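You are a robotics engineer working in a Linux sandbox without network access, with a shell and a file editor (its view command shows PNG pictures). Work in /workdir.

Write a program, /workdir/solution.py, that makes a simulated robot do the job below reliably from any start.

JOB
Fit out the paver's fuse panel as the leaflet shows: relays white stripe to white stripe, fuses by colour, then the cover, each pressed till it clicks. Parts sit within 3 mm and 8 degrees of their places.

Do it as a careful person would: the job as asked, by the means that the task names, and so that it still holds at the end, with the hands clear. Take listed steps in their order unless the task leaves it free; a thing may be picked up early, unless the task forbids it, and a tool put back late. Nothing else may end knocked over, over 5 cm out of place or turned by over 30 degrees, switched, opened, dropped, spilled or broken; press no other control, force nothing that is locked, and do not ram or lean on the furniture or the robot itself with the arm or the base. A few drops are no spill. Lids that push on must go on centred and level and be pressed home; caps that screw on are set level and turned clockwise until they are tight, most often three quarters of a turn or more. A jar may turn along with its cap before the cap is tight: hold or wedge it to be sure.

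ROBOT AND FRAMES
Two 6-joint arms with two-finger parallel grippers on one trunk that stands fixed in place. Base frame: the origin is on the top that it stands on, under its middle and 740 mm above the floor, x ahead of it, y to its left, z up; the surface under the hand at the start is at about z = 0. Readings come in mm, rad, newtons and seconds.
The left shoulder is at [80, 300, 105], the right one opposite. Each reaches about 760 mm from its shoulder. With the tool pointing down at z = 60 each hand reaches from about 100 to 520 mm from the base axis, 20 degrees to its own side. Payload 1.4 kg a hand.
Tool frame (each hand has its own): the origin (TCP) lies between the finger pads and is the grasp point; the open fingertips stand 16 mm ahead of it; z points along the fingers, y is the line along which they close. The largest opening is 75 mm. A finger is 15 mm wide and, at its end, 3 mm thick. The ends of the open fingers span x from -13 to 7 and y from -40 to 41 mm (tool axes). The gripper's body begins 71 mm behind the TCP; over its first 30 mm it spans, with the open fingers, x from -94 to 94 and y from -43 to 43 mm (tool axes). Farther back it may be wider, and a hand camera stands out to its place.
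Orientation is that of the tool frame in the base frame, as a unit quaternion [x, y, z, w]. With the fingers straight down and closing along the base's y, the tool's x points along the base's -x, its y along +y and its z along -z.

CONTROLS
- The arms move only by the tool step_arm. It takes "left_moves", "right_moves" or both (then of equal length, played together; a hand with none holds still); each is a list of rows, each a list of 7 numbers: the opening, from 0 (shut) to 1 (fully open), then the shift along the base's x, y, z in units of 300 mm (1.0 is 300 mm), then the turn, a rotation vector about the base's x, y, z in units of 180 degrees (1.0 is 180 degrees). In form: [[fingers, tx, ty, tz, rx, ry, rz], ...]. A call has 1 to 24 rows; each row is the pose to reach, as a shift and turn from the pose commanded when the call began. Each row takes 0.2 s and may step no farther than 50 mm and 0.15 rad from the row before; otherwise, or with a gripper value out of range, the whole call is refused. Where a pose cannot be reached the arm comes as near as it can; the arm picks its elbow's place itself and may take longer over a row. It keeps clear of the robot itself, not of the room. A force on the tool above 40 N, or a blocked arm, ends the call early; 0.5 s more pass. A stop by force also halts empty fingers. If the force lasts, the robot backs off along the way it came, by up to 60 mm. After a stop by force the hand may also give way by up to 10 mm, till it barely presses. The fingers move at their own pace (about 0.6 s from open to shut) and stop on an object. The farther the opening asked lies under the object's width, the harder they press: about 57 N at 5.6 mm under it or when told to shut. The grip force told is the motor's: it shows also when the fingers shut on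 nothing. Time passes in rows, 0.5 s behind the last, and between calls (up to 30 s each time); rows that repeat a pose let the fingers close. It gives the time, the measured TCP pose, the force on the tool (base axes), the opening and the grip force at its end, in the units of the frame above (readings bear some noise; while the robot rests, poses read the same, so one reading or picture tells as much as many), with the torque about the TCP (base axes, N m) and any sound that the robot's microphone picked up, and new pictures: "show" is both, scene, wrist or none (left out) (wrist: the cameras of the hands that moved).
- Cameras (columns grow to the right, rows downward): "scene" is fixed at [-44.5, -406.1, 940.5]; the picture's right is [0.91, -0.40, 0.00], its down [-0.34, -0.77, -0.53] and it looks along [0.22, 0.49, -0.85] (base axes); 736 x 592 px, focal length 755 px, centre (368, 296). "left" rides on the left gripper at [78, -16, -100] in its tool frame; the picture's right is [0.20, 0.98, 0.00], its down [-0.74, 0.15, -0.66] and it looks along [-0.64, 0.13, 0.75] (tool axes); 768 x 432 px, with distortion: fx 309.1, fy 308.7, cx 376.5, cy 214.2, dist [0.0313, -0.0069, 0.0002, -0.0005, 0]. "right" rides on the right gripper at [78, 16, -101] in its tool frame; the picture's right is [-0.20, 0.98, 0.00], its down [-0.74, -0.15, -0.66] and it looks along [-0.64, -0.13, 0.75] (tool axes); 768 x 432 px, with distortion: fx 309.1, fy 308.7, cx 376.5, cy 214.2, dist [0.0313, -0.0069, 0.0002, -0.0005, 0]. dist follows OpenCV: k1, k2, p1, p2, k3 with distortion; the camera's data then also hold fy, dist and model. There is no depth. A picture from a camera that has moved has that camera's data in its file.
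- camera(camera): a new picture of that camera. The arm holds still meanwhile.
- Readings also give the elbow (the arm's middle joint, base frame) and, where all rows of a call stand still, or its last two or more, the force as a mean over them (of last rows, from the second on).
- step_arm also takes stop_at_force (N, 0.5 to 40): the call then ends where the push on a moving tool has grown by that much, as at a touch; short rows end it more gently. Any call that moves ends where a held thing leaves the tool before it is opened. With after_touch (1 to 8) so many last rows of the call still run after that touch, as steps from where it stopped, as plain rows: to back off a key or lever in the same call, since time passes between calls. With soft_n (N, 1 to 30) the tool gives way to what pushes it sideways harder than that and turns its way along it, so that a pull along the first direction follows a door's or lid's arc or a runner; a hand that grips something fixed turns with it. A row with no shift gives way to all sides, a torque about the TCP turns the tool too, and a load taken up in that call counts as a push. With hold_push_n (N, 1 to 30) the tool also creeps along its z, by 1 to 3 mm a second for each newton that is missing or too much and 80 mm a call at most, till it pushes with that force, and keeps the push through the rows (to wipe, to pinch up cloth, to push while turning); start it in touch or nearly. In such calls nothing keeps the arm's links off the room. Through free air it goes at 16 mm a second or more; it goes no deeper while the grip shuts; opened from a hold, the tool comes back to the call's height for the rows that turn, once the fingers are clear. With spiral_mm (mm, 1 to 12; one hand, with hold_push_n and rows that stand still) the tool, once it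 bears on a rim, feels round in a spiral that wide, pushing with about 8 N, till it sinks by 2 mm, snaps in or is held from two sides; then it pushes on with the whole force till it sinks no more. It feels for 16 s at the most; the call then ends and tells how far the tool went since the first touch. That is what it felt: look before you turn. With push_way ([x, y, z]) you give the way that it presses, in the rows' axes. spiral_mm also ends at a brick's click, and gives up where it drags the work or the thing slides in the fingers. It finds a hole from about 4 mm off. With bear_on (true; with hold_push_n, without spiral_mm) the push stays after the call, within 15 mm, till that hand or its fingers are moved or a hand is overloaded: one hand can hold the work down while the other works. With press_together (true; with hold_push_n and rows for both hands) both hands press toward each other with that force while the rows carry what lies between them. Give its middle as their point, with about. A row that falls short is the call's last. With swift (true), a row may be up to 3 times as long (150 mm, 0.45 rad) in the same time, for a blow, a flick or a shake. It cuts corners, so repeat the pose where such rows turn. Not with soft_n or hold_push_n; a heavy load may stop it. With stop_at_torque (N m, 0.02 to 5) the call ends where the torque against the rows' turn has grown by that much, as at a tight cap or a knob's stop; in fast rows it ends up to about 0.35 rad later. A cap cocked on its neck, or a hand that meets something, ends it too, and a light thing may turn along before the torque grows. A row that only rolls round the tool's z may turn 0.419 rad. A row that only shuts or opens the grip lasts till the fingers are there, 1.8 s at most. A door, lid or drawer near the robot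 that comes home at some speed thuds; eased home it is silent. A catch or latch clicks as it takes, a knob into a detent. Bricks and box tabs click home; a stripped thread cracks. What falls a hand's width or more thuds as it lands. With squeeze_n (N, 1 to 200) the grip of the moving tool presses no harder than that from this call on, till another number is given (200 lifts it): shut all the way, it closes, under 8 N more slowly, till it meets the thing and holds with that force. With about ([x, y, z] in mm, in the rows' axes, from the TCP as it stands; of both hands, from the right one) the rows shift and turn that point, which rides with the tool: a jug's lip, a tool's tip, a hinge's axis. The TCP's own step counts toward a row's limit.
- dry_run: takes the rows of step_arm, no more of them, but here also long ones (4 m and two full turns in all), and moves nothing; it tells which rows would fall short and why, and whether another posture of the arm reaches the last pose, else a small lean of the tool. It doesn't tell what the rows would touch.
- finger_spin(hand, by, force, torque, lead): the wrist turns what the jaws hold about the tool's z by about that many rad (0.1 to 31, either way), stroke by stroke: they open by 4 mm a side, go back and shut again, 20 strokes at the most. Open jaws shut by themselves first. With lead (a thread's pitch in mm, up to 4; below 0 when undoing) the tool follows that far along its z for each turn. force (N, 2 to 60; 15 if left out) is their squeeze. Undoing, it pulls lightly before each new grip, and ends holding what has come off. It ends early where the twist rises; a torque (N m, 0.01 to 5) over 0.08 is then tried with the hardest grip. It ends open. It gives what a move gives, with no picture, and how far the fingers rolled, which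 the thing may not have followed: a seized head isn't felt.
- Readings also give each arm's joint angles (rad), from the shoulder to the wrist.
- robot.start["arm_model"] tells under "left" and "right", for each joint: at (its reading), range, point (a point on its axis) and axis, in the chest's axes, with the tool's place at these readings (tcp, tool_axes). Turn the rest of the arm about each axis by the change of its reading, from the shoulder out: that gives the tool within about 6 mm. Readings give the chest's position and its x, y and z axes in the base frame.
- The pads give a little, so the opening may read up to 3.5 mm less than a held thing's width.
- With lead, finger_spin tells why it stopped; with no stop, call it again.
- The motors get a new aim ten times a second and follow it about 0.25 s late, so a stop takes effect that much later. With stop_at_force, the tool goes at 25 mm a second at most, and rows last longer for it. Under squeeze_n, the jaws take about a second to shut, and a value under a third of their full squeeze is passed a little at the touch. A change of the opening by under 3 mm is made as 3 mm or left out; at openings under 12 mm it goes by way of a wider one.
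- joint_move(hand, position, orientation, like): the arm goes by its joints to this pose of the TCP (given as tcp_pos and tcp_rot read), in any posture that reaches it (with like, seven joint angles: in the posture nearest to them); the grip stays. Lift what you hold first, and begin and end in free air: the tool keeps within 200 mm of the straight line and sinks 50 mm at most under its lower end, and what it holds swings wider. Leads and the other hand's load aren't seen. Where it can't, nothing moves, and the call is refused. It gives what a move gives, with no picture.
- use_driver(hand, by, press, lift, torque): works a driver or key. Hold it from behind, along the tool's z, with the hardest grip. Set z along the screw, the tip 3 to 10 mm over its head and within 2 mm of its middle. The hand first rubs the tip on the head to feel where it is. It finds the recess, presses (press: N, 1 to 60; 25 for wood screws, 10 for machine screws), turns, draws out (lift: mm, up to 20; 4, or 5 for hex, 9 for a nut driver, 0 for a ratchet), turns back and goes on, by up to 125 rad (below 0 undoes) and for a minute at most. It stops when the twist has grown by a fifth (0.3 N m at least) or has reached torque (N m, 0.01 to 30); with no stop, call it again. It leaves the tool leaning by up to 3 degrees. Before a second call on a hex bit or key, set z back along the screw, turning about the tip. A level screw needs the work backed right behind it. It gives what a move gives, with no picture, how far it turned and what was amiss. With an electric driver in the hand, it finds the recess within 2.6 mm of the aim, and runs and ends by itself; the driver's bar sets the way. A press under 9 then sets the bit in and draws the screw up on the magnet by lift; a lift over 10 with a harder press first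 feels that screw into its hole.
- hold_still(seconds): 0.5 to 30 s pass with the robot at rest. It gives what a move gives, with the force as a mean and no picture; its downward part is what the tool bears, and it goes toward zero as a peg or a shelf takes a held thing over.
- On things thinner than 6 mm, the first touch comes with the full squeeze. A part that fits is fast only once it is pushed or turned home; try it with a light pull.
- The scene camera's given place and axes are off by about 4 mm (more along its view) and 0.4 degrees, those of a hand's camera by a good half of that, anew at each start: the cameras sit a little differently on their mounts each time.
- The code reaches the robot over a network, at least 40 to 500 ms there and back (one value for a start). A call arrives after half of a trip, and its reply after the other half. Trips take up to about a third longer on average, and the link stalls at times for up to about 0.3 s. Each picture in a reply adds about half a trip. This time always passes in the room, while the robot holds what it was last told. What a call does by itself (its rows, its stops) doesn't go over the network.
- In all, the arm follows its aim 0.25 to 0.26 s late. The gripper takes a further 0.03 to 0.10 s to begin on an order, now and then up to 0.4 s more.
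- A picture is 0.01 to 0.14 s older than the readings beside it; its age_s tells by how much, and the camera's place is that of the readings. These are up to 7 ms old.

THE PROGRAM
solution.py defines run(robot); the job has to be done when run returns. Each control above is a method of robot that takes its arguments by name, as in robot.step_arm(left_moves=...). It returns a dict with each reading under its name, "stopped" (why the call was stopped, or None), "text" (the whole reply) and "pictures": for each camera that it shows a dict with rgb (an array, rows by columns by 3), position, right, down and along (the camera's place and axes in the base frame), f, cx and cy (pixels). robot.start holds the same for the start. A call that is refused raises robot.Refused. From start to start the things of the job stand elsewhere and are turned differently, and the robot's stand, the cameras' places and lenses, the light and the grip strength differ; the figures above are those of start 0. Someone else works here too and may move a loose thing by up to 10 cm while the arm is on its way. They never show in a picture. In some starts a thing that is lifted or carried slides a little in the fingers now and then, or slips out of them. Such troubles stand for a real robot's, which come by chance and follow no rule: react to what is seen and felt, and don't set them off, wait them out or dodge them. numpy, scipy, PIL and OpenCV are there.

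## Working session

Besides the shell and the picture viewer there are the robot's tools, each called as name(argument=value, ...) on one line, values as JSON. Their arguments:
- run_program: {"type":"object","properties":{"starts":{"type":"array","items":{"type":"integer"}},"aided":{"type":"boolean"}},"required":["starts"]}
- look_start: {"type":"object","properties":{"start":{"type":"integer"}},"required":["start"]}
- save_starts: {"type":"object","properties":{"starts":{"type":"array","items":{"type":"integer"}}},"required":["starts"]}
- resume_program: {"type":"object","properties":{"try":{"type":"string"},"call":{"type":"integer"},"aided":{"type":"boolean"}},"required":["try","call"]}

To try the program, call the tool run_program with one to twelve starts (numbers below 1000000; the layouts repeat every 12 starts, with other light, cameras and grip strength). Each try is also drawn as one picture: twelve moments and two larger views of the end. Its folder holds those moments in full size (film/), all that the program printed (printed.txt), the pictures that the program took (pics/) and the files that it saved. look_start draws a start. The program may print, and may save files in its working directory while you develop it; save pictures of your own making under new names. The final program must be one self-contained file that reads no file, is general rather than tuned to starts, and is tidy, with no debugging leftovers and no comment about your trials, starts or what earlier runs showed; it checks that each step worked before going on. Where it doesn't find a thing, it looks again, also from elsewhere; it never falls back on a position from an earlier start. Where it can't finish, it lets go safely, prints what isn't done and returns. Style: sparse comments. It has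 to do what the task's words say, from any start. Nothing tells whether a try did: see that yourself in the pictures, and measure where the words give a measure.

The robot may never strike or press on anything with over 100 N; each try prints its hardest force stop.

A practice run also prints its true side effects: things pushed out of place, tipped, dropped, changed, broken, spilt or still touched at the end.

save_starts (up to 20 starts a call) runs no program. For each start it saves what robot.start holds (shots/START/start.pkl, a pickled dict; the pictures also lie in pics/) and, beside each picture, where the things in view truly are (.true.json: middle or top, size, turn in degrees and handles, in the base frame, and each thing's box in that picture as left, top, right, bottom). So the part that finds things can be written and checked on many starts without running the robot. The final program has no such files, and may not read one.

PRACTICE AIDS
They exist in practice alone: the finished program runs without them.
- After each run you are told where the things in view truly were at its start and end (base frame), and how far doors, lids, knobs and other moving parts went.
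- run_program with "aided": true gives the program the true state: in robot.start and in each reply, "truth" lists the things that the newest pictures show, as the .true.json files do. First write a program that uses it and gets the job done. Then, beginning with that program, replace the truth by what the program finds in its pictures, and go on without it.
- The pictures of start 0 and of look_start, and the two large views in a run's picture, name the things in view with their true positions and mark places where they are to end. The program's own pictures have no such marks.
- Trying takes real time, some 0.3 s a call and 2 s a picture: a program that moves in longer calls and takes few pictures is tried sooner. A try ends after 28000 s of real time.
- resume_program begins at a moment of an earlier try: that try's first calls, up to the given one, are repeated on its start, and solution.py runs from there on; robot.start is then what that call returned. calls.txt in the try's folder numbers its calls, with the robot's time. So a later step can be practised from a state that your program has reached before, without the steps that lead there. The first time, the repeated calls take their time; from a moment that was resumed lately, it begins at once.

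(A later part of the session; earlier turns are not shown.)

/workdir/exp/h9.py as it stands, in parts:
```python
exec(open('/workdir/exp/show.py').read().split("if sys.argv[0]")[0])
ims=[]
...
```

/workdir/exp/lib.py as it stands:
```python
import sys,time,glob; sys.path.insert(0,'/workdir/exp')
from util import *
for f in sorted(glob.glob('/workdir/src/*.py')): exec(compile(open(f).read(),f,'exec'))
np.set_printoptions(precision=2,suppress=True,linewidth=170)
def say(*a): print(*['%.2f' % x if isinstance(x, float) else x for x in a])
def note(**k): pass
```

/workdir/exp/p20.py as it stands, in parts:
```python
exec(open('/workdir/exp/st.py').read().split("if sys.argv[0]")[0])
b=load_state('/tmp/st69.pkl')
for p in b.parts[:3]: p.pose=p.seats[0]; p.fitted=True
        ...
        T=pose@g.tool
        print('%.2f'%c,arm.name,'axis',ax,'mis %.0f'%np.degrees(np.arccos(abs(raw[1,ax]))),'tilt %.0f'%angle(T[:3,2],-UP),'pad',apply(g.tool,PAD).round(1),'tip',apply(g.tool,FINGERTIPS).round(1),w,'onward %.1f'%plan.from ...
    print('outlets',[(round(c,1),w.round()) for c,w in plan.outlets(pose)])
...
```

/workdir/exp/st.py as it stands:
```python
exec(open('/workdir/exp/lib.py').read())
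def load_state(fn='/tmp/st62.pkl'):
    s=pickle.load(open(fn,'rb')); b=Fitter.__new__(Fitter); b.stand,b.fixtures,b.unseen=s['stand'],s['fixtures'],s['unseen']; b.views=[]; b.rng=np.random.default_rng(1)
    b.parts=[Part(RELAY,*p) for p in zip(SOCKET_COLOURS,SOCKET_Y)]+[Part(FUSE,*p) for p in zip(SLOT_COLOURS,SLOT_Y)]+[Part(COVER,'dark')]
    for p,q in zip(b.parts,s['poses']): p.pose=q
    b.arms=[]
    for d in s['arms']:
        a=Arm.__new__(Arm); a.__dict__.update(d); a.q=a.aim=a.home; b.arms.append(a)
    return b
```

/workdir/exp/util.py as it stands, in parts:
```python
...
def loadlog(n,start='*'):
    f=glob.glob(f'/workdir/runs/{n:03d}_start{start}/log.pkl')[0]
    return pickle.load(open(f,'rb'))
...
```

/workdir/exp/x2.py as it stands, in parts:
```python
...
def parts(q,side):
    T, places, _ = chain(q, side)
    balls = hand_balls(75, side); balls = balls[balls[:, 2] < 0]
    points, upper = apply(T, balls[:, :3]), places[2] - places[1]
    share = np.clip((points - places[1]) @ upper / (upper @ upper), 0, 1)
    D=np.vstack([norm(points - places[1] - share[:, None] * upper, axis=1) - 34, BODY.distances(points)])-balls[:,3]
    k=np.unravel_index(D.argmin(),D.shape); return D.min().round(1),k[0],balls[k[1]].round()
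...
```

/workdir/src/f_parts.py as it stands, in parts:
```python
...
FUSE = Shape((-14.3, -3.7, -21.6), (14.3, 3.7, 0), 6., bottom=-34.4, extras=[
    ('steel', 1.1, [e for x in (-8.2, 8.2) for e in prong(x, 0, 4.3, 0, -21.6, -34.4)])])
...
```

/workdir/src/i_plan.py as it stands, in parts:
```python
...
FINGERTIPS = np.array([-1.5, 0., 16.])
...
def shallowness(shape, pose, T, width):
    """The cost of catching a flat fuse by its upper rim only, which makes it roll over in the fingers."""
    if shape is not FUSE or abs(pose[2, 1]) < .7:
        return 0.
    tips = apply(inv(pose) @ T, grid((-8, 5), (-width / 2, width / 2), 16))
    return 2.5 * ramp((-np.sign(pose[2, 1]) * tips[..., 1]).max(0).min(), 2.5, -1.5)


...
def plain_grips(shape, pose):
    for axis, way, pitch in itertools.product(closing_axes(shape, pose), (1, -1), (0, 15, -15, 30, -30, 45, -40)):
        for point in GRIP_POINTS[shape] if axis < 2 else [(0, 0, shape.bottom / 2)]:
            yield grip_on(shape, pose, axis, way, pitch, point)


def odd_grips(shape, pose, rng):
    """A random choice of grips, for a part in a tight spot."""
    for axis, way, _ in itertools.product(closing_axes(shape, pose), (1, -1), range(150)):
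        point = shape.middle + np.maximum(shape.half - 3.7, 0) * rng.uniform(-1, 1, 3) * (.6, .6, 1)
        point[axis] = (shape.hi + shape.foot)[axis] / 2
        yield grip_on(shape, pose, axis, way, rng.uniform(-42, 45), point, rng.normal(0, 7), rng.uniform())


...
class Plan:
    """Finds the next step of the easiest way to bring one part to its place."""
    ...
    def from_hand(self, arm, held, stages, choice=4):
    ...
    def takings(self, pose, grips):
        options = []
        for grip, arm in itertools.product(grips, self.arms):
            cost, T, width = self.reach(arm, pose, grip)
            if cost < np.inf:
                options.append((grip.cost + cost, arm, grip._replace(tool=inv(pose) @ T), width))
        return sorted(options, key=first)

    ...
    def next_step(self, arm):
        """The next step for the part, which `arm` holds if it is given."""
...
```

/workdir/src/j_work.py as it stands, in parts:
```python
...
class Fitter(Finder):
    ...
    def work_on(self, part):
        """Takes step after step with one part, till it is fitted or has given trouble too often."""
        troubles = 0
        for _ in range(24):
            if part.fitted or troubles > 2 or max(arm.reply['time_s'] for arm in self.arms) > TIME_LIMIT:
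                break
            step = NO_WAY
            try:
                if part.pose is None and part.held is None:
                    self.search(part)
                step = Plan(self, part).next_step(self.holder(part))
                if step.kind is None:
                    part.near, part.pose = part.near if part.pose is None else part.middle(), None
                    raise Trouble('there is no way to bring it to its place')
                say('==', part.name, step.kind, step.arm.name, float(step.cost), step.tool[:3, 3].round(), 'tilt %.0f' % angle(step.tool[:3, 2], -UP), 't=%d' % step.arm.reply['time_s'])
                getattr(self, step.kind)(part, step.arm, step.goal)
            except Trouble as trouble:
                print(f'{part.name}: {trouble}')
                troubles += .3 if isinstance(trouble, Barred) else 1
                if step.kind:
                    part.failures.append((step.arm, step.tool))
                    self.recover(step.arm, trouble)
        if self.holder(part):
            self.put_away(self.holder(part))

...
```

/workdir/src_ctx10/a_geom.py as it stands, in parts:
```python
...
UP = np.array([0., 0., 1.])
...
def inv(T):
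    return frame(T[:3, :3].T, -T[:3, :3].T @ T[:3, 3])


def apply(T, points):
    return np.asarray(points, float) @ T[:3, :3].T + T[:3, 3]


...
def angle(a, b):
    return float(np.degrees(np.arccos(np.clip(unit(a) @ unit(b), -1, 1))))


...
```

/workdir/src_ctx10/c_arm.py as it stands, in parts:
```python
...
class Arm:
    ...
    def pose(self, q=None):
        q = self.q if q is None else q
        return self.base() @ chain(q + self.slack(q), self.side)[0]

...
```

```bash
cd /workdir && cat > exp/p21.py <<'EOF'
exec(open('/workdir/exp/st.py').read().split("if sys.argv[0]")[0])
def rep(b,part,pose):
    part.pose=pose; plan=Plan(b,part); print(pose[:3].round(2))
    opts=sorted(plan.takings(pose,plain_grips(FUSE,pose))[:2]+plan.takings(pose,odd_grips(FUSE,pose,plan.rng))[:5],key=first)
    for c,arm,g,w in opts:
        raw=inv(g.tool); ax=np.abs(raw[1,:3]).argmax(); T=pose@g.tool
        print('%.2f'%c,arm.name,'axis',ax,'mis %.0f'%np.degrees(np.arccos(abs(raw[1,ax]))),'tilt %.0f'%angle(T[:3,2],-UP),'tip',apply(g.tool,FINGERTIPS).round(1),w,'shallow %.1f'%shallowness(FUSE,pose,T,g.span),'onward %.1f'%plan.from_hand(arm,g.held,1).cost)
    s=Plan(b,part).next_step(None); print(s.kind,s.cost)
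b=load_state('/tmp/st69.pkl')
for p in b.parts[:3]: p.pose=p.seats[0]; p.fitted=True
rep(b,b.parts[3],b.parts[3].pose)
rep(b,b.parts[3],loadlog(25,129)[382]['notes']['fit'][1])
rep(b,b.parts[3],loadlog(27,141)[365]['notes']['before'])
b=load_state('/tmp/st65.pkl')
for p in b.parts[:5]: p.pose=p.seats[0]; p.fitted=True
rep(b,b.parts[5],b.parts[5].pose)
EOF
python exp/p21.py; grep -A8 "== orange fuse" runs/027_start153/say.txt | grep -E "==|down 0|gripped|measure" | head -5
```

```text
[[  -0.77   -0.01   -0.63  -82.79]
 [  -0.61    0.27    0.74 -105.24]
 [   0.16    0.96   -0.21    5.94]]
3.66 left axis 0 mis 8 tilt 35 tip [  0.3   0.  -18.5] 33.6 shallow 0.4 onward 2.3
3.77 right axis 0 mis 8 tilt 35 tip [  0.3   0.  -18.5] 33.6 shallow 0.4 onward 2.4
4.01 right axis 0 mis 17 tilt 3 tip [ -0.3  -2.8 -13.4] 33.6 shallow 0.6 onward inf
4.49 left axis 2 mis 5 tilt 13 tip [ -7.9  -1.2 -17.9] 51.4 shallow 0.2 onward 2.2
4.49 right axis 2 mis 5 tilt 13 tip [ -7.9  -1.2 -17.9] 51.4 shallow 0.2 onward 2.5
take 5.996745365572134
[[  -0.78   -0.03   -0.63  -83.8 ]
 [  -0.61    0.25    0.75 -105.06]
 [   0.14    0.97   -0.21    5.95]]
3.86 right axis 0 mis 17 tilt 2 tip [ -0.3  -2.8 -13.4] 33.6 shallow 0.4 onward inf
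4.52 left axis 2 mis 5 tilt 13 tip [ -7.9  -1.4 -17.9] 51.4 shallow 0.2 onward 2.4
4.52 right axis 2 mis 5 tilt 13 tip [ -7.9  -1.4 -17.9] 51.4 shallow 0.2 onward 2.5
4.62 right axis 2 mis 6 tilt 25 tip [ -8.2  -1.1 -18. ] 44.4 shallow 0.0 onward 2.3
4.65 left axis 2 mis 6 tilt 25 tip [ -8.2  -1.1 -18. ] 44.4 shallow 0.0 onward 2.3
take 6.9056414038842195
[[   0.78    0.01   -0.63  -83.35]
 [   0.61   -0.26    0.75 -104.86]
 [  -0.15   -0.97   -0.21    6.29]]
3.09 right axis 0 mis 13 tilt 8 tip [  0.3   4.  -13.9] 33.6 shallow 0.0 onward inf
3.09 left axis 0 mis 13 tilt 8 tip [  0.3   4.  -13.9] 33.6 shallow 0.0 onward inf
3.21 left axis 0 mis 13 tilt 22 tip [  0.1   2.5 -15.5] 33.6 shallow 0.0 onward 2.2
3.26 left axis 0 mis 3 tilt 38 tip [ -0.4   0.8 -20.1] 33.6 shallow 0.0 onward 2.5
3.28 right axis 0 mis 13 tilt 22 tip [  0.1   2.5 -15.5] 33.6 shallow 0.0 onward 2.3
take 5.458290909019842
[[  -0.71    0.01    0.7  -150.68]
 [  -0.7    -0.04   -0.71 -143.95]
 [   0.02   -1.      0.04    3.06]]
2.96 right axis 0 mis 1 tilt 15 tip [  0.   -0.3 -16. ] 38.6 shallow 1.0 onward 2.4
3.15 right axis 0 mis 1 tilt 30 tip [  0.   -2.  -14.5] 33.6 shallow 1.1 onward 2.3
3.40 right axis 0 mis 7 tilt 12 tip [ -0.2   0.1 -16.1] 38.6 shallow 1.0 onward 2.4
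3.41 right axis 0 mis 11 tilt 18 tip [ -0.4  -0.7 -15.4] 38.6 shallow 1.1 onward 2.3
3.42 right axis 0 mis 2 tilt 30 tip [  0.3  -2.4 -13.6] 33.6 shallow 1.2 onward 2.2
3.46 right axis 0 mis 4 tilt 17 tip [ -0.   -0.8 -11.6] 33.6 shallow 1.0 onward 2.3
3.46 right axis 0 mis 1 tilt 33 tip [  0.2  -2.6 -12.2] 33.6 shallow 1.1 onward 2.3
drag 0.3086317032706748
[376] == orange fuse take left 5.83 [ -76. -111.   22.] tilt 34 t=623
[389]   down 0 [-0.22  0.42  2.2   0.01 -0.1   0.11]
[390] gripped 27.50 28.60
[391] == orange fuse set_down left 2.19 [-110.   69.   22.] tilt 22 t=649
[400] == orange fuse take right 0.50 [-111.   76.   17.] tilt 0 t=535
```

```bash
cd /workdir; ls; wc -l src/*.py; ls runs | tail -15
```

```text
build.py
dev_tail.py
exp
pics
runs
shots
solution.py
src
src_ctx10
src_ctx3
src_ctx4
src_ctx5
src_ctx7
src_ctx9
start0
v
   167 src/a_geom.py
   176 src/b_panel.py
   288 src/c_arm.py
   120 src/d_room.py
   218 src/e_fit.py
   159 src/f_parts.py
   206 src/g_bench.py
   143 src/h_find.py
   300 src/i_plan.py
   357 src/j_work.py
  2134 total
025_start128
025_start129
025_start130
025_start131
026_start129
027_start132
027_start133
027_start134
027_start135
027_start136
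027_start138
027_start140
027_start141
027_start143
027_start153
```

```bash
cd /workdir; cat src/i_plan.py
```

```text
# ---------------------------------------------------------------- planning
# A part goes to its place through grips; between two grips it is set down where the next one is easy.

PAD = np.array([-1., 0., 10.])
FINGERTIPS = np.array([-1.5, 0., 16.])
PINCH = np.array([-2., 0., 11.7])
BULK = np.array([(-94., 0., -71., 0.), (0., 0., -63., 0.), (78., 0., -100., 22.)])
HOVER = 45.
STAGE_COST = 1.5
DRAG, DRAG_COST = 55., 2.2
GRIP_POINTS = {FUSE: [(0, 0, -3), (0, 0, -11), (0, 0, -18)], RELAY: [(0, 0, -9), (0, 0, -14)],
               COVER: [(0, 0, -14), (0, 45, -14), (0, -45, -14)]}
LEAN_LIMIT = {FUSE: 36., RELAY: 22., COVER: 10.}
USUAL_STAGES = {FUSE: 1, RELAY: 2, COVER: 1}
PIVOT_LEAN = 14.
PIVOT_GAP = 6.

Grip = collections.namedtuple('Grip', 'cost tool held span')
Step = collections.namedtuple('Step', 'cost kind arm tool goal', defaults=(None,) * 4)
NO_WAY = Step(np.inf)


def span(shape, held):
    """The width of a held part between the fingers."""
    return (shape.hi - shape.foot)[np.abs(held[1, :3]).argmax()]


def lean(held):
    """How far a held part's pins point from along the fingers towards the camera."""
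    return heading(-held[[2, 0], 2])


def grip_on(shape, pose, axis, way, pitch, point, skew=0., roll=0.):
    """The grip that closes along one of a part's axes on one of its points; its tool pose is in the part's frame."""
    closing = way * pose[:3, axis]
    T = frame(rz(heading(closing) - 90 + skew) @ rx(roll * (90 - angle(closing, UP)))) @ tool((0, 0, 0), 0, pitch)
    T = shift(*apply(pose, point)) @ T @ shift(*-PAD)
    T[2, 3] += max(0., .8 - apply(T, corners((-9, -24, 16), (6, 24, 16)))[:, 2].min())
    held = inv(T) @ pose
    R = rotation(np.cross(way * held[:3, axis], (0, 1, 0))) @ held[:3, :3]
    cost = (abs(pitch) / (40 if shape is FUSE else 150) + angle(way * pose[:3, axis], T[:3, 1]) / 15
            + (0, shape is FUSE, 2)[axis] + min(norm(np.subtract(point, GRIP_POINTS[shape][0])) / 40, .4))
    held = frame(R, apply(held, point) * (1, 0, 1) - R @ point)
    if (Room([box(held, shape.foot, shape.hi)]).distances(BULK[:, :3]) - BULK[:, 3]).min() < 6:
        cost = np.inf
    return Grip(cost, inv(pose) @ T, held, span(shape, held))


def shallowness(shape, pose, T, width):
    """The cost of catching a flat fuse by its upper rim only, which makes it roll over in the fingers."""
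    if shape is not FUSE or abs(pose[2, 1]) < .7:
        return 0.
    tips = apply(inv(pose) @ T, grid((-8, 5), (-width / 2, width / 2), 16))
    return 2.5 * ramp((-np.sign(pose[2, 1]) * tips[..., 1]).max(0).min(), 2.5, -1.5)


def closing_axes(shape, pose):
    return [axis for axis in range(3) if abs(pose[2, axis]) < .6 and (shape.hi - shape.foot)[axis] < 65]


def plain_grips(shape, pose):
    for axis, way, pitch in itertools.product(closing_axes(shape, pose), (1, -1), (0, 15, -15, 30, -30, 45, -40)):
        for point in GRIP_POINTS[shape] if axis < 2 else [(0, 0, shape.bottom / 2)]:
            yield grip_on(shape, pose, axis, way, pitch, point)


def odd_grips(shape, pose, rng):
    """A random choice of grips, for a part in a tight spot."""
    for axis, way, _ in itertools.product(closing_axes(shape, pose), (1, -1), range(150)):
        point = shape.middle + np.maximum(shape.half - 3.7, 0) * rng.uniform(-1, 1, 3) * (.6, .6, 1)
        point[axis] = (shape.hi + shape.foot)[axis] / 2
        yield grip_on(shape, pose, axis, way, rng.uniform(-42, 45), point, rng.normal(0, 7), rng.uniform())


def pivot_point(held):
    """Where a fuse turns between the pads, and how far that is from its tips."""
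    depth = apply(inv(held), (.5, 0, 12.5))[2]
    return apply(held, (0, 0, depth)), depth - FUSE.bottom


def pivot_path(held, y):
    """Tool poses that stand a fuse up by its tips against the far side of the block."""
    point, length = pivot_point(held)
    pitch, path = np.clip(lean(held) - 42, 0, 55), []
    for s in np.linspace(0, 1, 19):
        tips, tilt = np.array([29.7 - 2 * s, y, 23 + 4.5 * s]), (lean(held) - pitch) * ramp(s, .6, 0)
        path.append(tool(tips + length * ry(tilt) @ UP, 0, pitch * ramp(s, 1, .25)) @ shift(*-point))
    return path


def pivoted(held):
    """The fuse creeps outward as it swings, so that its head all but stays in place."""
    point = (held[:3, 3] + PINCH) / 2
    return shift(*point) @ frame(ry(PIVOT_LEAN - lean(held))) @ shift(*-point) @ held


class Plan:
    """Finds the next step of the easiest way to bring one part to its place."""

    def __init__(self, bench, part):
        self.arms, self.part, self.shape = bench.arms, part, part.shape
        self.rooms = {arm: Room(bench.boxes(part) + arm_boxes(other, other.home, 65.)[:1])
                      for arm, other in zip(self.arms, self.arms[::-1])}
        self.rng = np.random.default_rng(len(part.failures))
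        spots = grid(np.arange(-290, 71, 30), np.arange(-440, 441, 30), 6).reshape(-1, 3)
        self.clutter = Room(bench.boxes(part)[1:])
        self.spots = spots[self.clutter.distances(spots).min(0) > 42]
        self.memory = {}

    def strain(self, arm, T, width, hover=HOVER):
        """How awkward a pose of the tool is; infinite where it cannot be taken."""
        q = arm.solve(T)
        above = None if q is None else arm.solve(raised(T, hover))
        if above is None:
            return np.inf
        gaps = self.rooms[arm].gaps(arm, q, width)
        own = min(gaps[-1], arm.leeway(above, width))
        bulk = (apply(T, BULK[:, :3])[:, 2] - BULK[:, 3]).min()
        if min(gaps.min(), own - 3, bulk - 4) < .3:
            return np.inf
        ends = min(np.minimum(a - arm.limits[:, 0], arm.limits[:, 1] - a).min() for a in (q, above))
        failures = sum(norm(gap(T, F) * (1, 1, 1, 60, 60, 60)) < 14 for who, F in self.part.failures if who is arm)
        return (1.2 * ramp(gaps[1:-1].min(), 9, 0) ** 2 + 2.5 * ramp(own, 24, 3) ** 2 + ramp(bulk, 14, 4)
                + .6 * ramp(ends, 12, 3) + .8 * ramp(q[2], 60, 28) + abs(q[4] - 90) / 250 + 1.2 * failures)

    def reach(self, arm, pose, grip):
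        """The cost of taking a grip, with the tool's pose and the opening for it."""
        best = (np.inf, None, None)
        if grip.cost < np.inf and arm.solve(pose @ grip.tool) is not None:
            for rise, spare in itertools.product((0., 1.5, 3.2), (17., 10., 5.)):
                T, width = raised(pose @ grip.tool, rise), min(grip.span + spare, 75.)
                toll = rise / 6 + (17 - spare) / 25 + shallowness(self.shape, pose, T, grip.span)
                if toll < best[0]:
                    best = min(best, (toll + self.strain(arm, T, width), T, width), key=first)
        return best

    def insertion(self, arm, held):
        best = NO_WAY
        for seat in self.part.seats:
            T = seat @ inv(held)
            slant = angle(T[:3, 2], -UP) / LEAN_LIMIT[self.shape]
            if slant < 1 and norm(apply(inv(held), PAD)[:2]) < 20:
                cost = self.strain(arm, T, span(self.shape, held) + 7) + .8 * ramp(slant, .6, 1)
                best = min(best, Step(cost, 'insert', arm, T, seat), key=first)
        return best

    def pivot(self, arm, held):
        best = NO_WAY
        if self.shape is FUSE and abs(held[1, 0]) > .9 and 30 < lean(held) < 125 and pivot_point(held)[1] > 25:
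            for y in range(-100, 101, 25):
                path = pivot_path(held, y)
                start = shift(PIVOT_GAP) @ path[0]
                cost = max(self.strain(arm, start, 29), *(self.strain(arm, T, 29, 0) for T in path[6::6]))
                cost += abs(y - self.part.seats[0][1, 3]) / 2000 + ramp(lean(held), 95, 125)
                best = min(best, Step(cost, 'pivot', arm, start, y), key=first)
            best = best._replace(cost=best.cost + .3 + self.insertion(arm, pivoted(held)).cost)
        return best

    def regrips(self, rest, stages):
        """The grips that lead on from a resting part, the most promising first."""
        key = (rest.round(2).tobytes(), stages)
        if key not in self.memory:
            grips = [grip for grip in plain_grips(self.shape, resting(self.shape, rest, 0, 0)) if grip.cost < 1]
            options = [(grip.cost + self.from_hand(arm, grip.held, stages).cost, arm, grip)
                       for grip in grips for arm in self.arms]
            self.memory[key] = sorted((o for o in options if o[0] < np.inf), key=first)[:8]
        return self.memory[key]

    def staging(self, arm, held, stages, choice):
        rests = [R for R in RESTS[self.shape] if angle((R @ held[:3, :3].T)[:, 2], -UP) < 56
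                 and abs((R @ held[:3, :3].T)[2, 1]) < .2 and self.regrips(R, stages - 1)]
        best, found = NO_WAY, 0
        for _ in range(200 * choice if rests and len(self.spots) else 0):
            rest, spot = rests[self.rng.integers(len(rests))], self.spots[self.rng.integers(len(self.spots))]
            pose = resting(self.shape, rz(self.rng.uniform(0, 360)) @ rest, *spot[:2])
            T = raised(pose @ inv(held), 2)
            cost = STAGE_COST + norm(spot) / 900 + self.strain(arm, T, min(span(self.shape, held) + 16, 75))
            if cost == np.inf or self.clutter.distances(apply(pose, self.shape.hull)).min() < 14:
                continue
            onward = np.inf
            for later, taker, grip in self.regrips(rest, stages - 1):
                if later < onward:
                    onward = min(onward, later + self.strain(taker, pose @ grip.tool, min(grip.span + 20, 75)))
            found += onward < np.inf
            best = min(best, Step(cost + onward, 'set_down', arm, T, pose), key=first)
            if found == choice:
                break
        return best

    def from_hand(self, arm, held, stages, choice=4):
        key = (arm.name, (held.round(2) + 0.).tobytes(), stages, choice)
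        if key not in self.memory:
            if stages == 0:
                steps = [self.insertion(arm, held), self.pivot(arm, held)]
            else:
                steps = [self.from_hand(arm, held, stages - 1, choice)]
                if steps[0].cost > STAGE_COST * stages + .5:
                    steps.append(self.staging(arm, held, stages, choice))
            self.memory[key] = min(steps, key=first)
        return self.memory[key]

    def anywhere(self, arm):
        """Puts a held part on the table, whatever may be done with it next."""
        best, shape, held = NO_WAY, self.shape, self.part.held
        ends = np.vstack([apply(held, shape.hull), corners((-9, -30, 16), (6, 30, 16))])
        for _ in range(300 if len(self.spots) else 0):
            T = tool(self.spots[self.rng.integers(len(self.spots))], *self.rng.uniform((0, -40), (360, 45)))
            T = raised(T, 1.5 - apply(T, ends)[:, 2].min())
            pose = T @ held
            if self.clutter.distances(apply(pose, shape.hull)).min() > 14:
                tumble = apart(shape, pose, nearest_rest(shape, pose))
                cost = self.strain(arm, T, min(arm.width + 16, 75)) + tumble / 10 + norm(T[:2, 3]) / 900
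                best = min(best, Step(cost, 'set_down', arm, T, pose), key=first)
        return best

    def takings(self, pose, grips):
        options = []
        for grip, arm in itertools.product(grips, self.arms):
            cost, T, width = self.reach(arm, pose, grip)
            if cost < np.inf:
                options.append((grip.cost + cost, arm, grip._replace(tool=inv(pose) @ T), width))
        return sorted(options, key=first)

    def outlets(self, pose):
        """The ways along which a part can slide over the table, with the cost of gripping it there."""
        hull, middle, found = apply(pose, self.shape.hull), apply(pose, self.shape.middle), []
        for way in (rz(yaw) @ (DRAG, 0, 0) for yaw in range(0, 360, 15)):
            room = [self.clutter.distances(hull + share * way).min() for share in np.linspace(0, 1, 8)]
            if min(room) > min(room[0] - 1, 5) and norm(middle + way) < max(norm(middle) + 10, 250):
                moved = shift(*way) @ pose
                found += [(option[0], way) for option in self.takings(moved, plain_grips(self.shape, moved))[:1]]
        return sorted(found, key=first)

    def dragging(self, pose, limit):
        """Shut fingertips on top of a part that is hard to grip where it lies, to draw it into the open."""
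        shape, best = self.shape, Step(limit)
        heights = apply(pose, shape.hull)[:, 2]
        outlets = self.outlets(pose) if shape is not COVER and heights.min() < 3 and heights.max() < 32 else []
        for arm in self.arms if outlets and outlets[0][0] < limit else ():
            kept = None
            for k in range(4000):
                draw = self.rng.uniform(-1, 1, 6) if k < 3600 or kept is None else self.rng.normal(kept, .08)
                x, y, _ = apply(pose, shape.middle + .4 * shape.half * np.clip(draw[:3], -1, 1))
                lowest = FINGERTIPS + (6.5 * np.sign(draw[4]), 0, 0)
                T = tool((x, y, heights.max()), *draw[3:] * (180, 45, 35)) @ shift(*-lowest)
                cost = self.strain(arm, T, 0) + angle(T[:3, 2], -UP) / 100
                for later, way in itertools.takewhile(lambda outlet: cost + outlet[0] < best.cost, outlets):
                    if all(self.strain(arm, shift(*share * way) @ T, 0) < cost + 1.5 for share in (1, .6, .3)):
                        best, kept = Step(cost + later, 'drag', arm, T, (inv(pose) @ T, way)), draw
        return best

    def shoving(self, pose):
        """Shut fingertips beside a part that is of no use as it lies, to push it over or into the open."""
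        hull, middle, best = apply(pose, self.shape.hull), apply(pose, self.shape.middle), NO_WAY
        height = max(apply(pose, corners(self.shape.lo, self.shape.hi))[:, 2].max() - 3, 8)
        for arm in self.arms * 600:
            course, yaw, pitch = self.rng.uniform((0, 0, -25), (360, 360, 25))
            way = rz(course)[:, 0]
            back = ((middle - hull) @ way).max() + 22
            T = tool((*(middle - back * way)[:2], height), yaw, pitch) @ shift(*-FINGERTIPS)
            cost = (3 * ramp(self.clutter.distances(hull + 28 * way).min(), 15, -5) + abs(pitch) / 50
                    + 6 * (1 - abs(way @ pose[:3, 1])) * (self.shape is FUSE))
            way = way * (back + 12)
            if cost < best.cost:
                cost += max(self.strain(arm, shift(*share * way) @ raised(T, -5), 0) for share in (0, .3, .6, 1))
                best = min(best, Step(cost, 'drag', arm, T, (inv(pose) @ T, way)), key=first)
        return best

    def from_table(self, pose):
        options = self.takings(pose, plain_grips(self.shape, pose))
        if not options or options[0][0] > 2:
            options = sorted(options + self.takings(pose, odd_grips(self.shape, pose, self.rng))[:12], key=first)
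        easiest = options[0][0] if options else np.inf
        if easiest > DRAG_COST:
            step = self.dragging(pose, easiest - DRAG_COST)
            if step.kind:
                return step
        best = NO_WAY
        for stages in range(4):
            if stages <= USUAL_STAGES[self.shape] or best is NO_WAY:
                for cost, arm, grip, width in options[:60]:
                    if cost + STAGE_COST * stages + .5 * (stages > 0) < best.cost:
                        cost += self.from_hand(arm, grip.held, stages).cost
                        best = min(best, Step(cost, 'take', arm, pose @ grip.tool, (grip, width)), key=first)
        return best

    def next_step(self, arm):
        """The next step for the part, which `arm` holds if it is given."""
        if arm is None:
            pose, low = self.part.pose, self.part.middle()[2] < 20
            step = NO_WAY if self.shape is FUSE and low and abs(pose[2, 1]) < .5 else self.from_table(pose)
            planted = pose[2, 2] > .9 and not low
            return step if step.kind or planted or self.shape is COVER else self.shoving(pose)
        for stages in (USUAL_STAGES[self.shape], 3):
            step = self.from_hand(arm, self.part.held, stages, 25)
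            if step.kind:
                return step
        return self.anywhere(arm)
```

```bash
cd /workdir; cat src/j_work.py; cat exp/p21.py
```

```text
# ---------------------------------------------------------------- the work

# Heights over its seat at which a part meets the panel, and under which it has entered.
MOUTH = {FUSE: 12.4, RELAY: 9.5, COVER: 8.}
ENTERED = {FUSE: 7.8, RELAY: 7., COVER: 4.5}
PUSHES = {FUSE: (4, 8, 11, 14, 17, 20, 23, 26), RELAY: (5, 10, 15, 19, 23, 27, 31), COVER: (4, 9, 13, 17, 21, 25, 29)}
FEELS = [(0, 0), (0, 0), (0, 1.2), (0, -1.2), (1.2, 0), (-1.2, 0)]
PIVOT_LEAD = 10.
TIME_LIMIT = 5000.


class Fitter(Finder):
    """Carries out the steps, and checks each of them."""

    def holder(self, part):
        return next((arm for arm in self.arms if arm.part is part), None)

    def search(self, part):
        """Looks for a part round where it was last known, then all over the table."""
        self.views = []
        for distance in (200, 240, 280) if part.near is not None else ():
            with contextlib.suppress(Trouble):
                self.close_up(part.near, distance)
            if len(self.views) > 1:
                self.find([part])
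            if part.pose is not None:
                return
        self.survey()
        self.find([part])
        if part.pose is None:
            raise Trouble('it is nowhere to be seen')

    def recheck(self, part, view):
        """Updates the pose of a part that should lie where it did; gives how far it has changed."""
        shape, before = part.shape, part.pose
        evidence = [Evidence(view, shape, part.colour, part.middle(), 25)]
        odd, turn = apart(shape, before, nearest_rest(shape, before)) > 1, 200 / shape.radius
        ranges = [spaced(6, 3), spaced(6, 3), [0], [0], [0], spaced(2.1 * turn, turn)]
        spread = (1.5, 1.5, odd, 2 * odd, 2 * odd, turn / 3)
        pose, _ = fit_near(evidence, before, shape.middle, np.eye(3), ranges, spread)
        outline, filled, shown = quality(evidence, pose)
        say('recheck', part.name, apart(shape, before, pose), np.array([outline, filled, shown]), audit(part, pose))
        note(fit=(part.name, pose), before=before)
        sought, part.near = part.near is not None and norm(part.near - part.middle()) < 6, None
        change = apart(shape, before, pose)
        painted = outline * min(1., filled / .4) > (.25 if sought else .5) and not (odd and change > 6)
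        glaring = outline > (.4 if sought else .6) and change < 4
        if shown > .25 and not painted and not glaring:
            part.near, part.pose = part.middle(), None
            if sought:
                raise Trouble('it shows too badly from there')
            return np.inf
        part.place(pose if shown > .25 else before)
        return apart(shape, before, part.pose)

    def held_evidence(self, arm):
        part, view, hand = arm.part, copy.copy(self.look(arm)), arm.pose()
        view.blind = np.zeros_like(view.blind)
        view.hide(apply(hand, hand_pieces(0)[2]), 2)
        note(hand=hand, before=part.held)
        return [Evidence(view, part.shape, part.colour, apply(hand @ part.held, part.shape.middle), 40)]

    def measure(self, arm, trust):
        """Finds out how a part lies between the fingers."""
        part = arm.part
        if abs(part.held[1, 2]) > .9 and part.shape is FUSE:
            part.held = shift(0, part.held[1, 2] * (arm.width + .7) / 2 - part.held[1, 3]) @ part.held
        elif not -4 < arm.width - span(part.shape, part.held) < 3:
            raise Trouble('it has slipped')
        held, found = fit_held(self.held_evidence(arm), arm.pose(), part.held, PINCH, trust)
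        say('measure', part.name, apart(part.shape, part.held, held), 'lean %.0f' % lean(held), held[:3, 3].round(1), float(found), audit(part, arm.pose() @ held))
        note(fit=(part.name, arm.pose() @ held))
        if found < .35 or arm.width < 3.5:
            raise Trouble('it has slipped')
        part.held = held

    def unmoved(self, arm):
        """Whether the held part lies in the fingers as it did; if not, it is measured anew, off the dark panel."""
        part = arm.part
        held, found = track_held(self.held_evidence(arm), arm.pose(), part.held)
        say('track', part.name, apart(part.shape, part.held, held), 'lean %.0f' % lean(held), held[:3, 3].round(1), float(found), audit(part, arm.pose() @ held))
        note(fit=(part.name, arm.pose() @ held))
        if arm.width > 3.5 and found > .42 and apart(part.shape, part.held, held) < 1.3 + part.shape.radius / 100:
            part.held = held
            return True
        if Room(PANEL).distances(arm.pose()[None, :3, 3] * (1, 1, 0)).min() < 0:
            arm.slide(raised(arm.pose(), max(0., 110 - arm.pose()[2, 3])), 10.)
            arm.slide(shift(-80) @ arm.pose(), hold=3)
        self.measure(arm, .7)
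        return False

    def hover(self, arm, T, show='wrist'):
        self.travel(arm, arm.solve(raised(T, HOVER), 1.))
        with contextlib.suppress(Trouble):
            arm.reset()
        say('  reset', arm.aim - arm.q)
        arm.send([], 1, show)

    def carry(self, arm, T):
        """Brings the held part over a pose of the tool; tells whether it has stayed as it was in the fingers."""
        self.hover(arm, T)
        return self.unmoved(arm)

    def descend(self, arm, T, heights, tip=FINGERTIPS, **options):
        for height in heights:
            goal = raised(T, height)
            arm.slide(goal, 8.)
            short, push = apply(arm.pose(), tip)[2] - apply(goal, tip)[2], arm.force[2]
            if short > 12 or (short > 6 and push > 7) or (height > 5 and push > 12):
                raise Trouble('something is in the way')
            arm.settle(goal, tip, **options)
            say('  down', height, gap(arm.pose() @ shift(*tip), goal @ shift(*tip)) * [1, 1, 1, 57, 57, 57])

    def rise(self, arm, **options):
        arm.slide(raised(arm.pose(), HOVER), 10., **options)

    def release(self, arm, pose, spare):
        part = arm.part
        part.pose, part.held, arm.part = pose, None, None
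        arm.grip(min(arm.width + spare, 75.))
        self.rise(arm)

    def take(self, part, arm, goal):
        grip, opening = goal
        arm.opening = opening / 75
        self.hover(arm, part.pose @ grip.tool)
        if self.recheck(part, self.look(arm)) > 6:
            return
        T = part.pose @ grip.tool
        self.descend(arm, T, (26, 13), within=1.2, tries=2)
        self.descend(arm, T, (0,), within=1., tries=3)
        off = np.clip(apply(inv(arm.pose()) @ T, PAD) - PAD, -6, 6) * (1, 0, 1)
        arm.grip(0, 6)
        say('gripped', arm.width, grip.span)
        rolled = part.shape is FUSE and abs(arm.width - 2 * FUSE.half[1]) < 1.3
        if not rolled and not -(15 if grip.span > 30 and part.shape is FUSE else 4) < arm.width - grip.span < 2.5:
            part.near, part.pose = part.middle(), None
            arm.grip(opening)
            raise Trouble('the fingers missed it')
        part.pose, part.held, arm.part = None, shift(*off) @ grip.held, part
        self.rise(arm, hold=3, show='wrist')
        self.measure(arm, .5)

    def drag(self, part, arm, goal):
        touch, way = goal
        arm.opening = 0.
        self.hover(arm, part.pose @ touch)
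        if self.recheck(part, self.look(arm)) > 6:
            return
        T = part.pose @ touch
        self.descend(arm, T, (20, 6), within=1.5, tries=2)
        part.near, part.pose = part.middle() + way, None
        part.failures.append((arm, T))
        arm.slide(raised(T, -5), 3.)
        arm.follow([shift(*share * way) @ raised(T, -5) for share in np.linspace(0, 1, 13)[1:]])
        say('  dragged', gap(arm.pose(), T), way, arm.force)
        self.rise(arm)

    def lower(self, part, arm, T):
        self.descend(arm, T, (16, 4), apply(part.held, part.shape.middle), within=2., tries=1)
        arm.slide(raised(T, -1.5), 2.)

    def set_down(self, part, arm, pose):
        if self.carry(arm, pose @ inv(part.held)):
            self.lower(part, arm, pose @ inv(part.held))
            self.release(arm, nearest_rest(part.shape, arm.pose() @ part.held), 16)

    def pivot(self, part, arm, y):
        """Lets a loosely held fuse swing down; the soft arm has to lead its path to get the push."""
        if self.carry(arm, shift(PIVOT_GAP) @ pivot_path(part.held, y)[0]):
            path, tips = pivot_path(part.held, y), apply(part.held, (0, 0, FUSE.bottom))
            self.descend(arm, shift(PIVOT_GAP) @ path[0], (12, 0), tips, within=1.5, tries=2)
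            arm.grip(0, squeeze=2)
            arm.follow([shift(x) @ path[0] for x in np.linspace(PIVOT_GAP, -PIVOT_LEAD, 5)[1:]]
                       + [shift(-PIVOT_LEAD) @ T for T in path[1:]])
            say('  pivoted', gap(arm.pose(), path[-1]) * [1, 1, 1, 57, 57, 57], arm.reply[arm.name + '_finger_force'])
            arm.grip(0)
            part.held = pivoted(part.held)
            arm.slide(shift(6, 0, HOVER) @ arm.pose(), 10., hold=3, show='wrist')
            self.measure(arm, .25)

    def bear_down(self, arm, T, tip, forces, entered=np.inf):
        """Pushes harder and harder till there is a click; gives the heights over T at the touch and at the end."""
        def miss():
            return apply(arm.pose(), tip) - apply(T, tip)

        clicks, heights = arm.clicks, []
        with contextlib.suppress(Trouble):
            for force in forces:
                arm.push(T, tip, force, hold=2)
                say('  push', force, gap(arm.pose() @ shift(*tip), T @ shift(*tip)) * [1, 1, 1, 57, 57, 57], arm.reply.get('heard'))
                heights.append(miss()[2])
                blocked = len(heights) > 2 and heights[-1] > entered
                if arm.clicks > clicks or blocked or heights[-1] < -7 or norm(miss()[:2]) > 11:
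                    break
        arm.push(T, tip, 1., hold=2)
        return (heights + [miss()[2]])[0], miss()[2]

    def insert(self, part, arm, seat):
        shape, mouth = part.shape, MOUTH[part.shape]
        if not self.carry(arm, seat @ inv(part.held)):
            return

        def line_up(heights, **options):
            T, tip = shift(*feel) @ seat @ inv(part.held), apply(part.held, (0, 0, shape.bottom))
            self.descend(arm, T, heights, tip, lever=max(50., 1.6 * shape.radius), **options)
            return T, tip

        for attempt, feel in enumerate(FEELS):
            line_up((mouth + 5,) if attempt else (mouth + 18, mouth + 5), within=1.5, tries=2)
            arm.send([], 2, 'wrist')
            if not self.unmoved(arm):
                return
            T, tip = line_up((mouth + 2.5,), within=.55, tries=12)
            clicks = arm.clicks
            arm.slide(raised(T, mouth - 3), 2.)
            touch, height = self.bear_down(arm, T, tip, PUSHES[shape], ENTERED[shape] + 2.5 * (attempt % 2))
            part.fitted = arm.clicks > clicks
            say('inserted', part.fitted, float(touch), gap(arm.pose() @ part.held, seat) * [1, 1, 1, 57, 57, 57])
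            if part.fitted or -7 < height < ENTERED[shape] - 1:
                self.release(arm, seat if part.fitted else raised(seat, max(height, 0)), 17 if shape is COVER else 8)
                return None if part.fitted else self.press(part, arm, T, seat)
            # Where the part met the panel tells its distance from the camera better than a picture does.
            sight = unit(apply(part.held, shape.middle) - arm.eye()[:3, 3])
            early = touch - mouth - np.clip(touch - mouth, -.7, .7)
            part.held = shift(*sight * np.clip(early, -3, 2)) @ part.held
            arm.slide(raised(arm.pose(), 8), 4.)
        raise Trouble('it will not go in')

    def press(self, part, arm, T, seat):
        """Presses a part that has entered its place home with the shut fingers."""
        top, clicks = frame(T[:3, :3], seat[:3, 3]) @ shift(*-FINGERTIPS), arm.clicks
        arm.grip(0)
        self.descend(arm, top, (MOUTH[part.shape] + 3,), within=.8, tries=6)
        arm.slide(raised(top, part.pose[2, 3] - seat[2, 3] - 1), 3.)
        self.bear_down(arm, top, FINGERTIPS, (4, 9, 14, 19, 23, 27, 30))
        part.fitted = arm.clicks > clicks
        say('pressed', part.fitted, gap(arm.pose(), top))
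        self.rise(arm)
        if not part.fitted:
            raise Trouble('it did not click')
        part.pose = seat

    def put_away(self, arm):
        """Gets rid of a held part on a free spot, where it can be looked for; it may meet the table early."""
        part = arm.part
        for _ in range(3):
            step = Plan(self, part).anywhere(arm) if arm.part else NO_WAY
            if step.kind:
                part.failures.append((arm, step.tool))
                with contextlib.suppress(Trouble):
                    self.hover(arm, step.tool, None)
                    with contextlib.suppress(Trouble):
                        self.lower(part, arm, step.tool)
                    part.near = apply(arm.pose() @ part.held, part.shape.middle)
                    self.release(arm, None, 16)

    def recover(self, arm, trouble):
        """Finds out whether a hand still has its part, and gets it into free air."""
        part = arm.part
        if part:
            with contextlib.suppress(Trouble):
                arm.grip(0)
            if arm.width < 3.5:
                part.near, part.held, arm.part = arm.pose()[:3, 3] * (1, 1, 0), None, None
        if arm.pose()[2, 3] < 100:
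            with contextlib.suppress(Trouble):
                self.rise(arm)
        if arm.part and 'slipped' in str(trouble):
            self.put_away(arm)

    def work_on(self, part):
        """Takes step after step with one part, till it is fitted or has given trouble too often."""
        troubles = 0
        for _ in range(24):
            if part.fitted or troubles > 2 or max(arm.reply['time_s'] for arm in self.arms) > TIME_LIMIT:
                break
            step = NO_WAY
            try:
                if part.pose is None and part.held is None:
                    self.search(part)
                step = Plan(self, part).next_step(self.holder(part))
                if step.kind is None:
                    part.near, part.pose = part.near if part.pose is None else part.middle(), None
                    raise Trouble('there is no way to bring it to its place')
                say('==', part.name, step.kind, step.arm.name, float(step.cost), step.tool[:3, 3].round(), 'tilt %.0f' % angle(step.tool[:3, 2], -UP), 't=%d' % step.arm.reply['time_s'])
                getattr(self, step.kind)(part, step.arm, step.goal)
            except Trouble as trouble:
                print(f'{part.name}: {trouble}')
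                troubles += .3 if isinstance(trouble, Barred) else 1
                if step.kind:
                    part.failures.append((step.arm, step.tool))
                    self.recover(step.arm, trouble)
        if self.holder(part):
            self.put_away(self.holder(part))

    def seen_in_place(self, part, view):
        """Whether a picture shows a part in its seat; None where it does not show the seat."""
        top = apply(part.pose, part.shape.inside * (1, 1, 0))
        if not self.clarity(view, top).all():
            return None
        paint = view.sample(view.project(top), paint_masks(view)[part.colour]().astype(np.float32)).mean()
        outline = quality([Evidence(view, part.shape, part.colour, part.middle())], part.pose)[0]
        say('  look over', part.name, float(outline), float(paint))
        return outline > .22 or paint > (.9 if part.colour == 'grey' else .38)

    def look_over(self):
        """Checks by eye that the parts which have clicked home are all there."""
        self.views = []
        for part in [part for part in self.parts if part.fitted]:
            signs = [self.seen_in_place(part, view) for view in self.views]
            for _ in range(3):
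                if not any(signs):
                    with contextlib.suppress(Trouble):
                        self.close_up(part.pose[:3, 3], 170)
                        signs.append(self.seen_in_place(part, self.views[-1]))
            if not any(signs) and signs.count(False) > 1:
                print(f'{part.name}: it is not in its place')
                part.fitted, part.pose, part.near = False, None, None

    def do_job(self):
        self.locate_panel()
        self.survey()
        self.find_fixtures()
        self.find(self.parts)
        say('found', [(part.name[:3], part.pose is not None and audit(part, part.pose)) for part in self.parts])
        missing = [part for part in self.parts if part.pose is None]
        if missing:
            self.survey()
            self.find(missing)
        relays, fuses, cover = ([part for part in self.parts if part.shape is shape] for shape in (RELAY, FUSE, COVER))
        for part in relays * 3 + fuses * 3:
            self.work_on(part)
        self.look_over()
        for part in relays + fuses:
            self.work_on(part)
        if all(part.fitted for part in relays + fuses):
            for part in cover * 3:
                self.work_on(part)


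def run(robot):
    fitter = Fitter(robot)
    fitter.parts = ([Part(RELAY, *place) for place in zip(SOCKET_COLOURS, SOCKET_Y)]
                    + [Part(FUSE, *place) for place in zip(SLOT_COLOURS, SLOT_Y)] + [Part(COVER, 'dark')])
    note(fitter=watch(fitter))
    try:
        fitter.do_job()
    except Trouble as trouble:
        print(trouble)
    for arm in fitter.arms:
        with contextlib.suppress(Trouble):
            fitter.park(arm)
    missing = [part.name for part in fitter.parts if not part.fitted]
    print('Not fitted: ' + ', '.join(missing) if missing else 'The panel is fitted out.')
exec(open('/workdir/exp/st.py').read().split("if sys.argv[0]")[0])
def rep(b,part,pose):
    part.pose=pose; plan=Plan(b,part); print(pose[:3].round(2))
    opts=sorted(plan.takings(pose,plain_grips(FUSE,pose))[:2]+plan.takings(pose,odd_grips(FUSE,pose,plan.rng))[:5],key=first)
    for c,arm,g,w in opts:
        raw=inv(g.tool); ax=np.abs(raw[1,:3]).argmax(); T=pose@g.tool
        print('%.2f'%c,arm.name,'axis',ax,'mis %.0f'%np.degrees(np.arccos(abs(raw[1,ax]))),'tilt %.0f'%angle(T[:3,2],-UP),'tip',apply(g.tool,FINGERTIPS).round(1),w,'shallow %.1f'%shallowness(FUSE,pose,T,g.span),'onward %.1f'%plan.from_hand(arm,g.held,1).cost)
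    s=Plan(b,part).next_step(None); print(s.kind,s.cost)
b=load_state('/tmp/st69.pkl')
for p in b.parts[:3]: p.pose=p.seats[0]; p.fitted=True
rep(b,b.parts[3],b.parts[3].pose)
rep(b,b.parts[3],loadlog(25,129)[382]['notes']['fit'][1])
rep(b,b.parts[3],loadlog(27,141)[365]['notes']['before'])
b=load_state('/tmp/st65.pkl')
for p in b.parts[:5]: p.pose=p.seats[0]; p.fitted=True
rep(b,b.parts[5],b.parts[5].pose)
```

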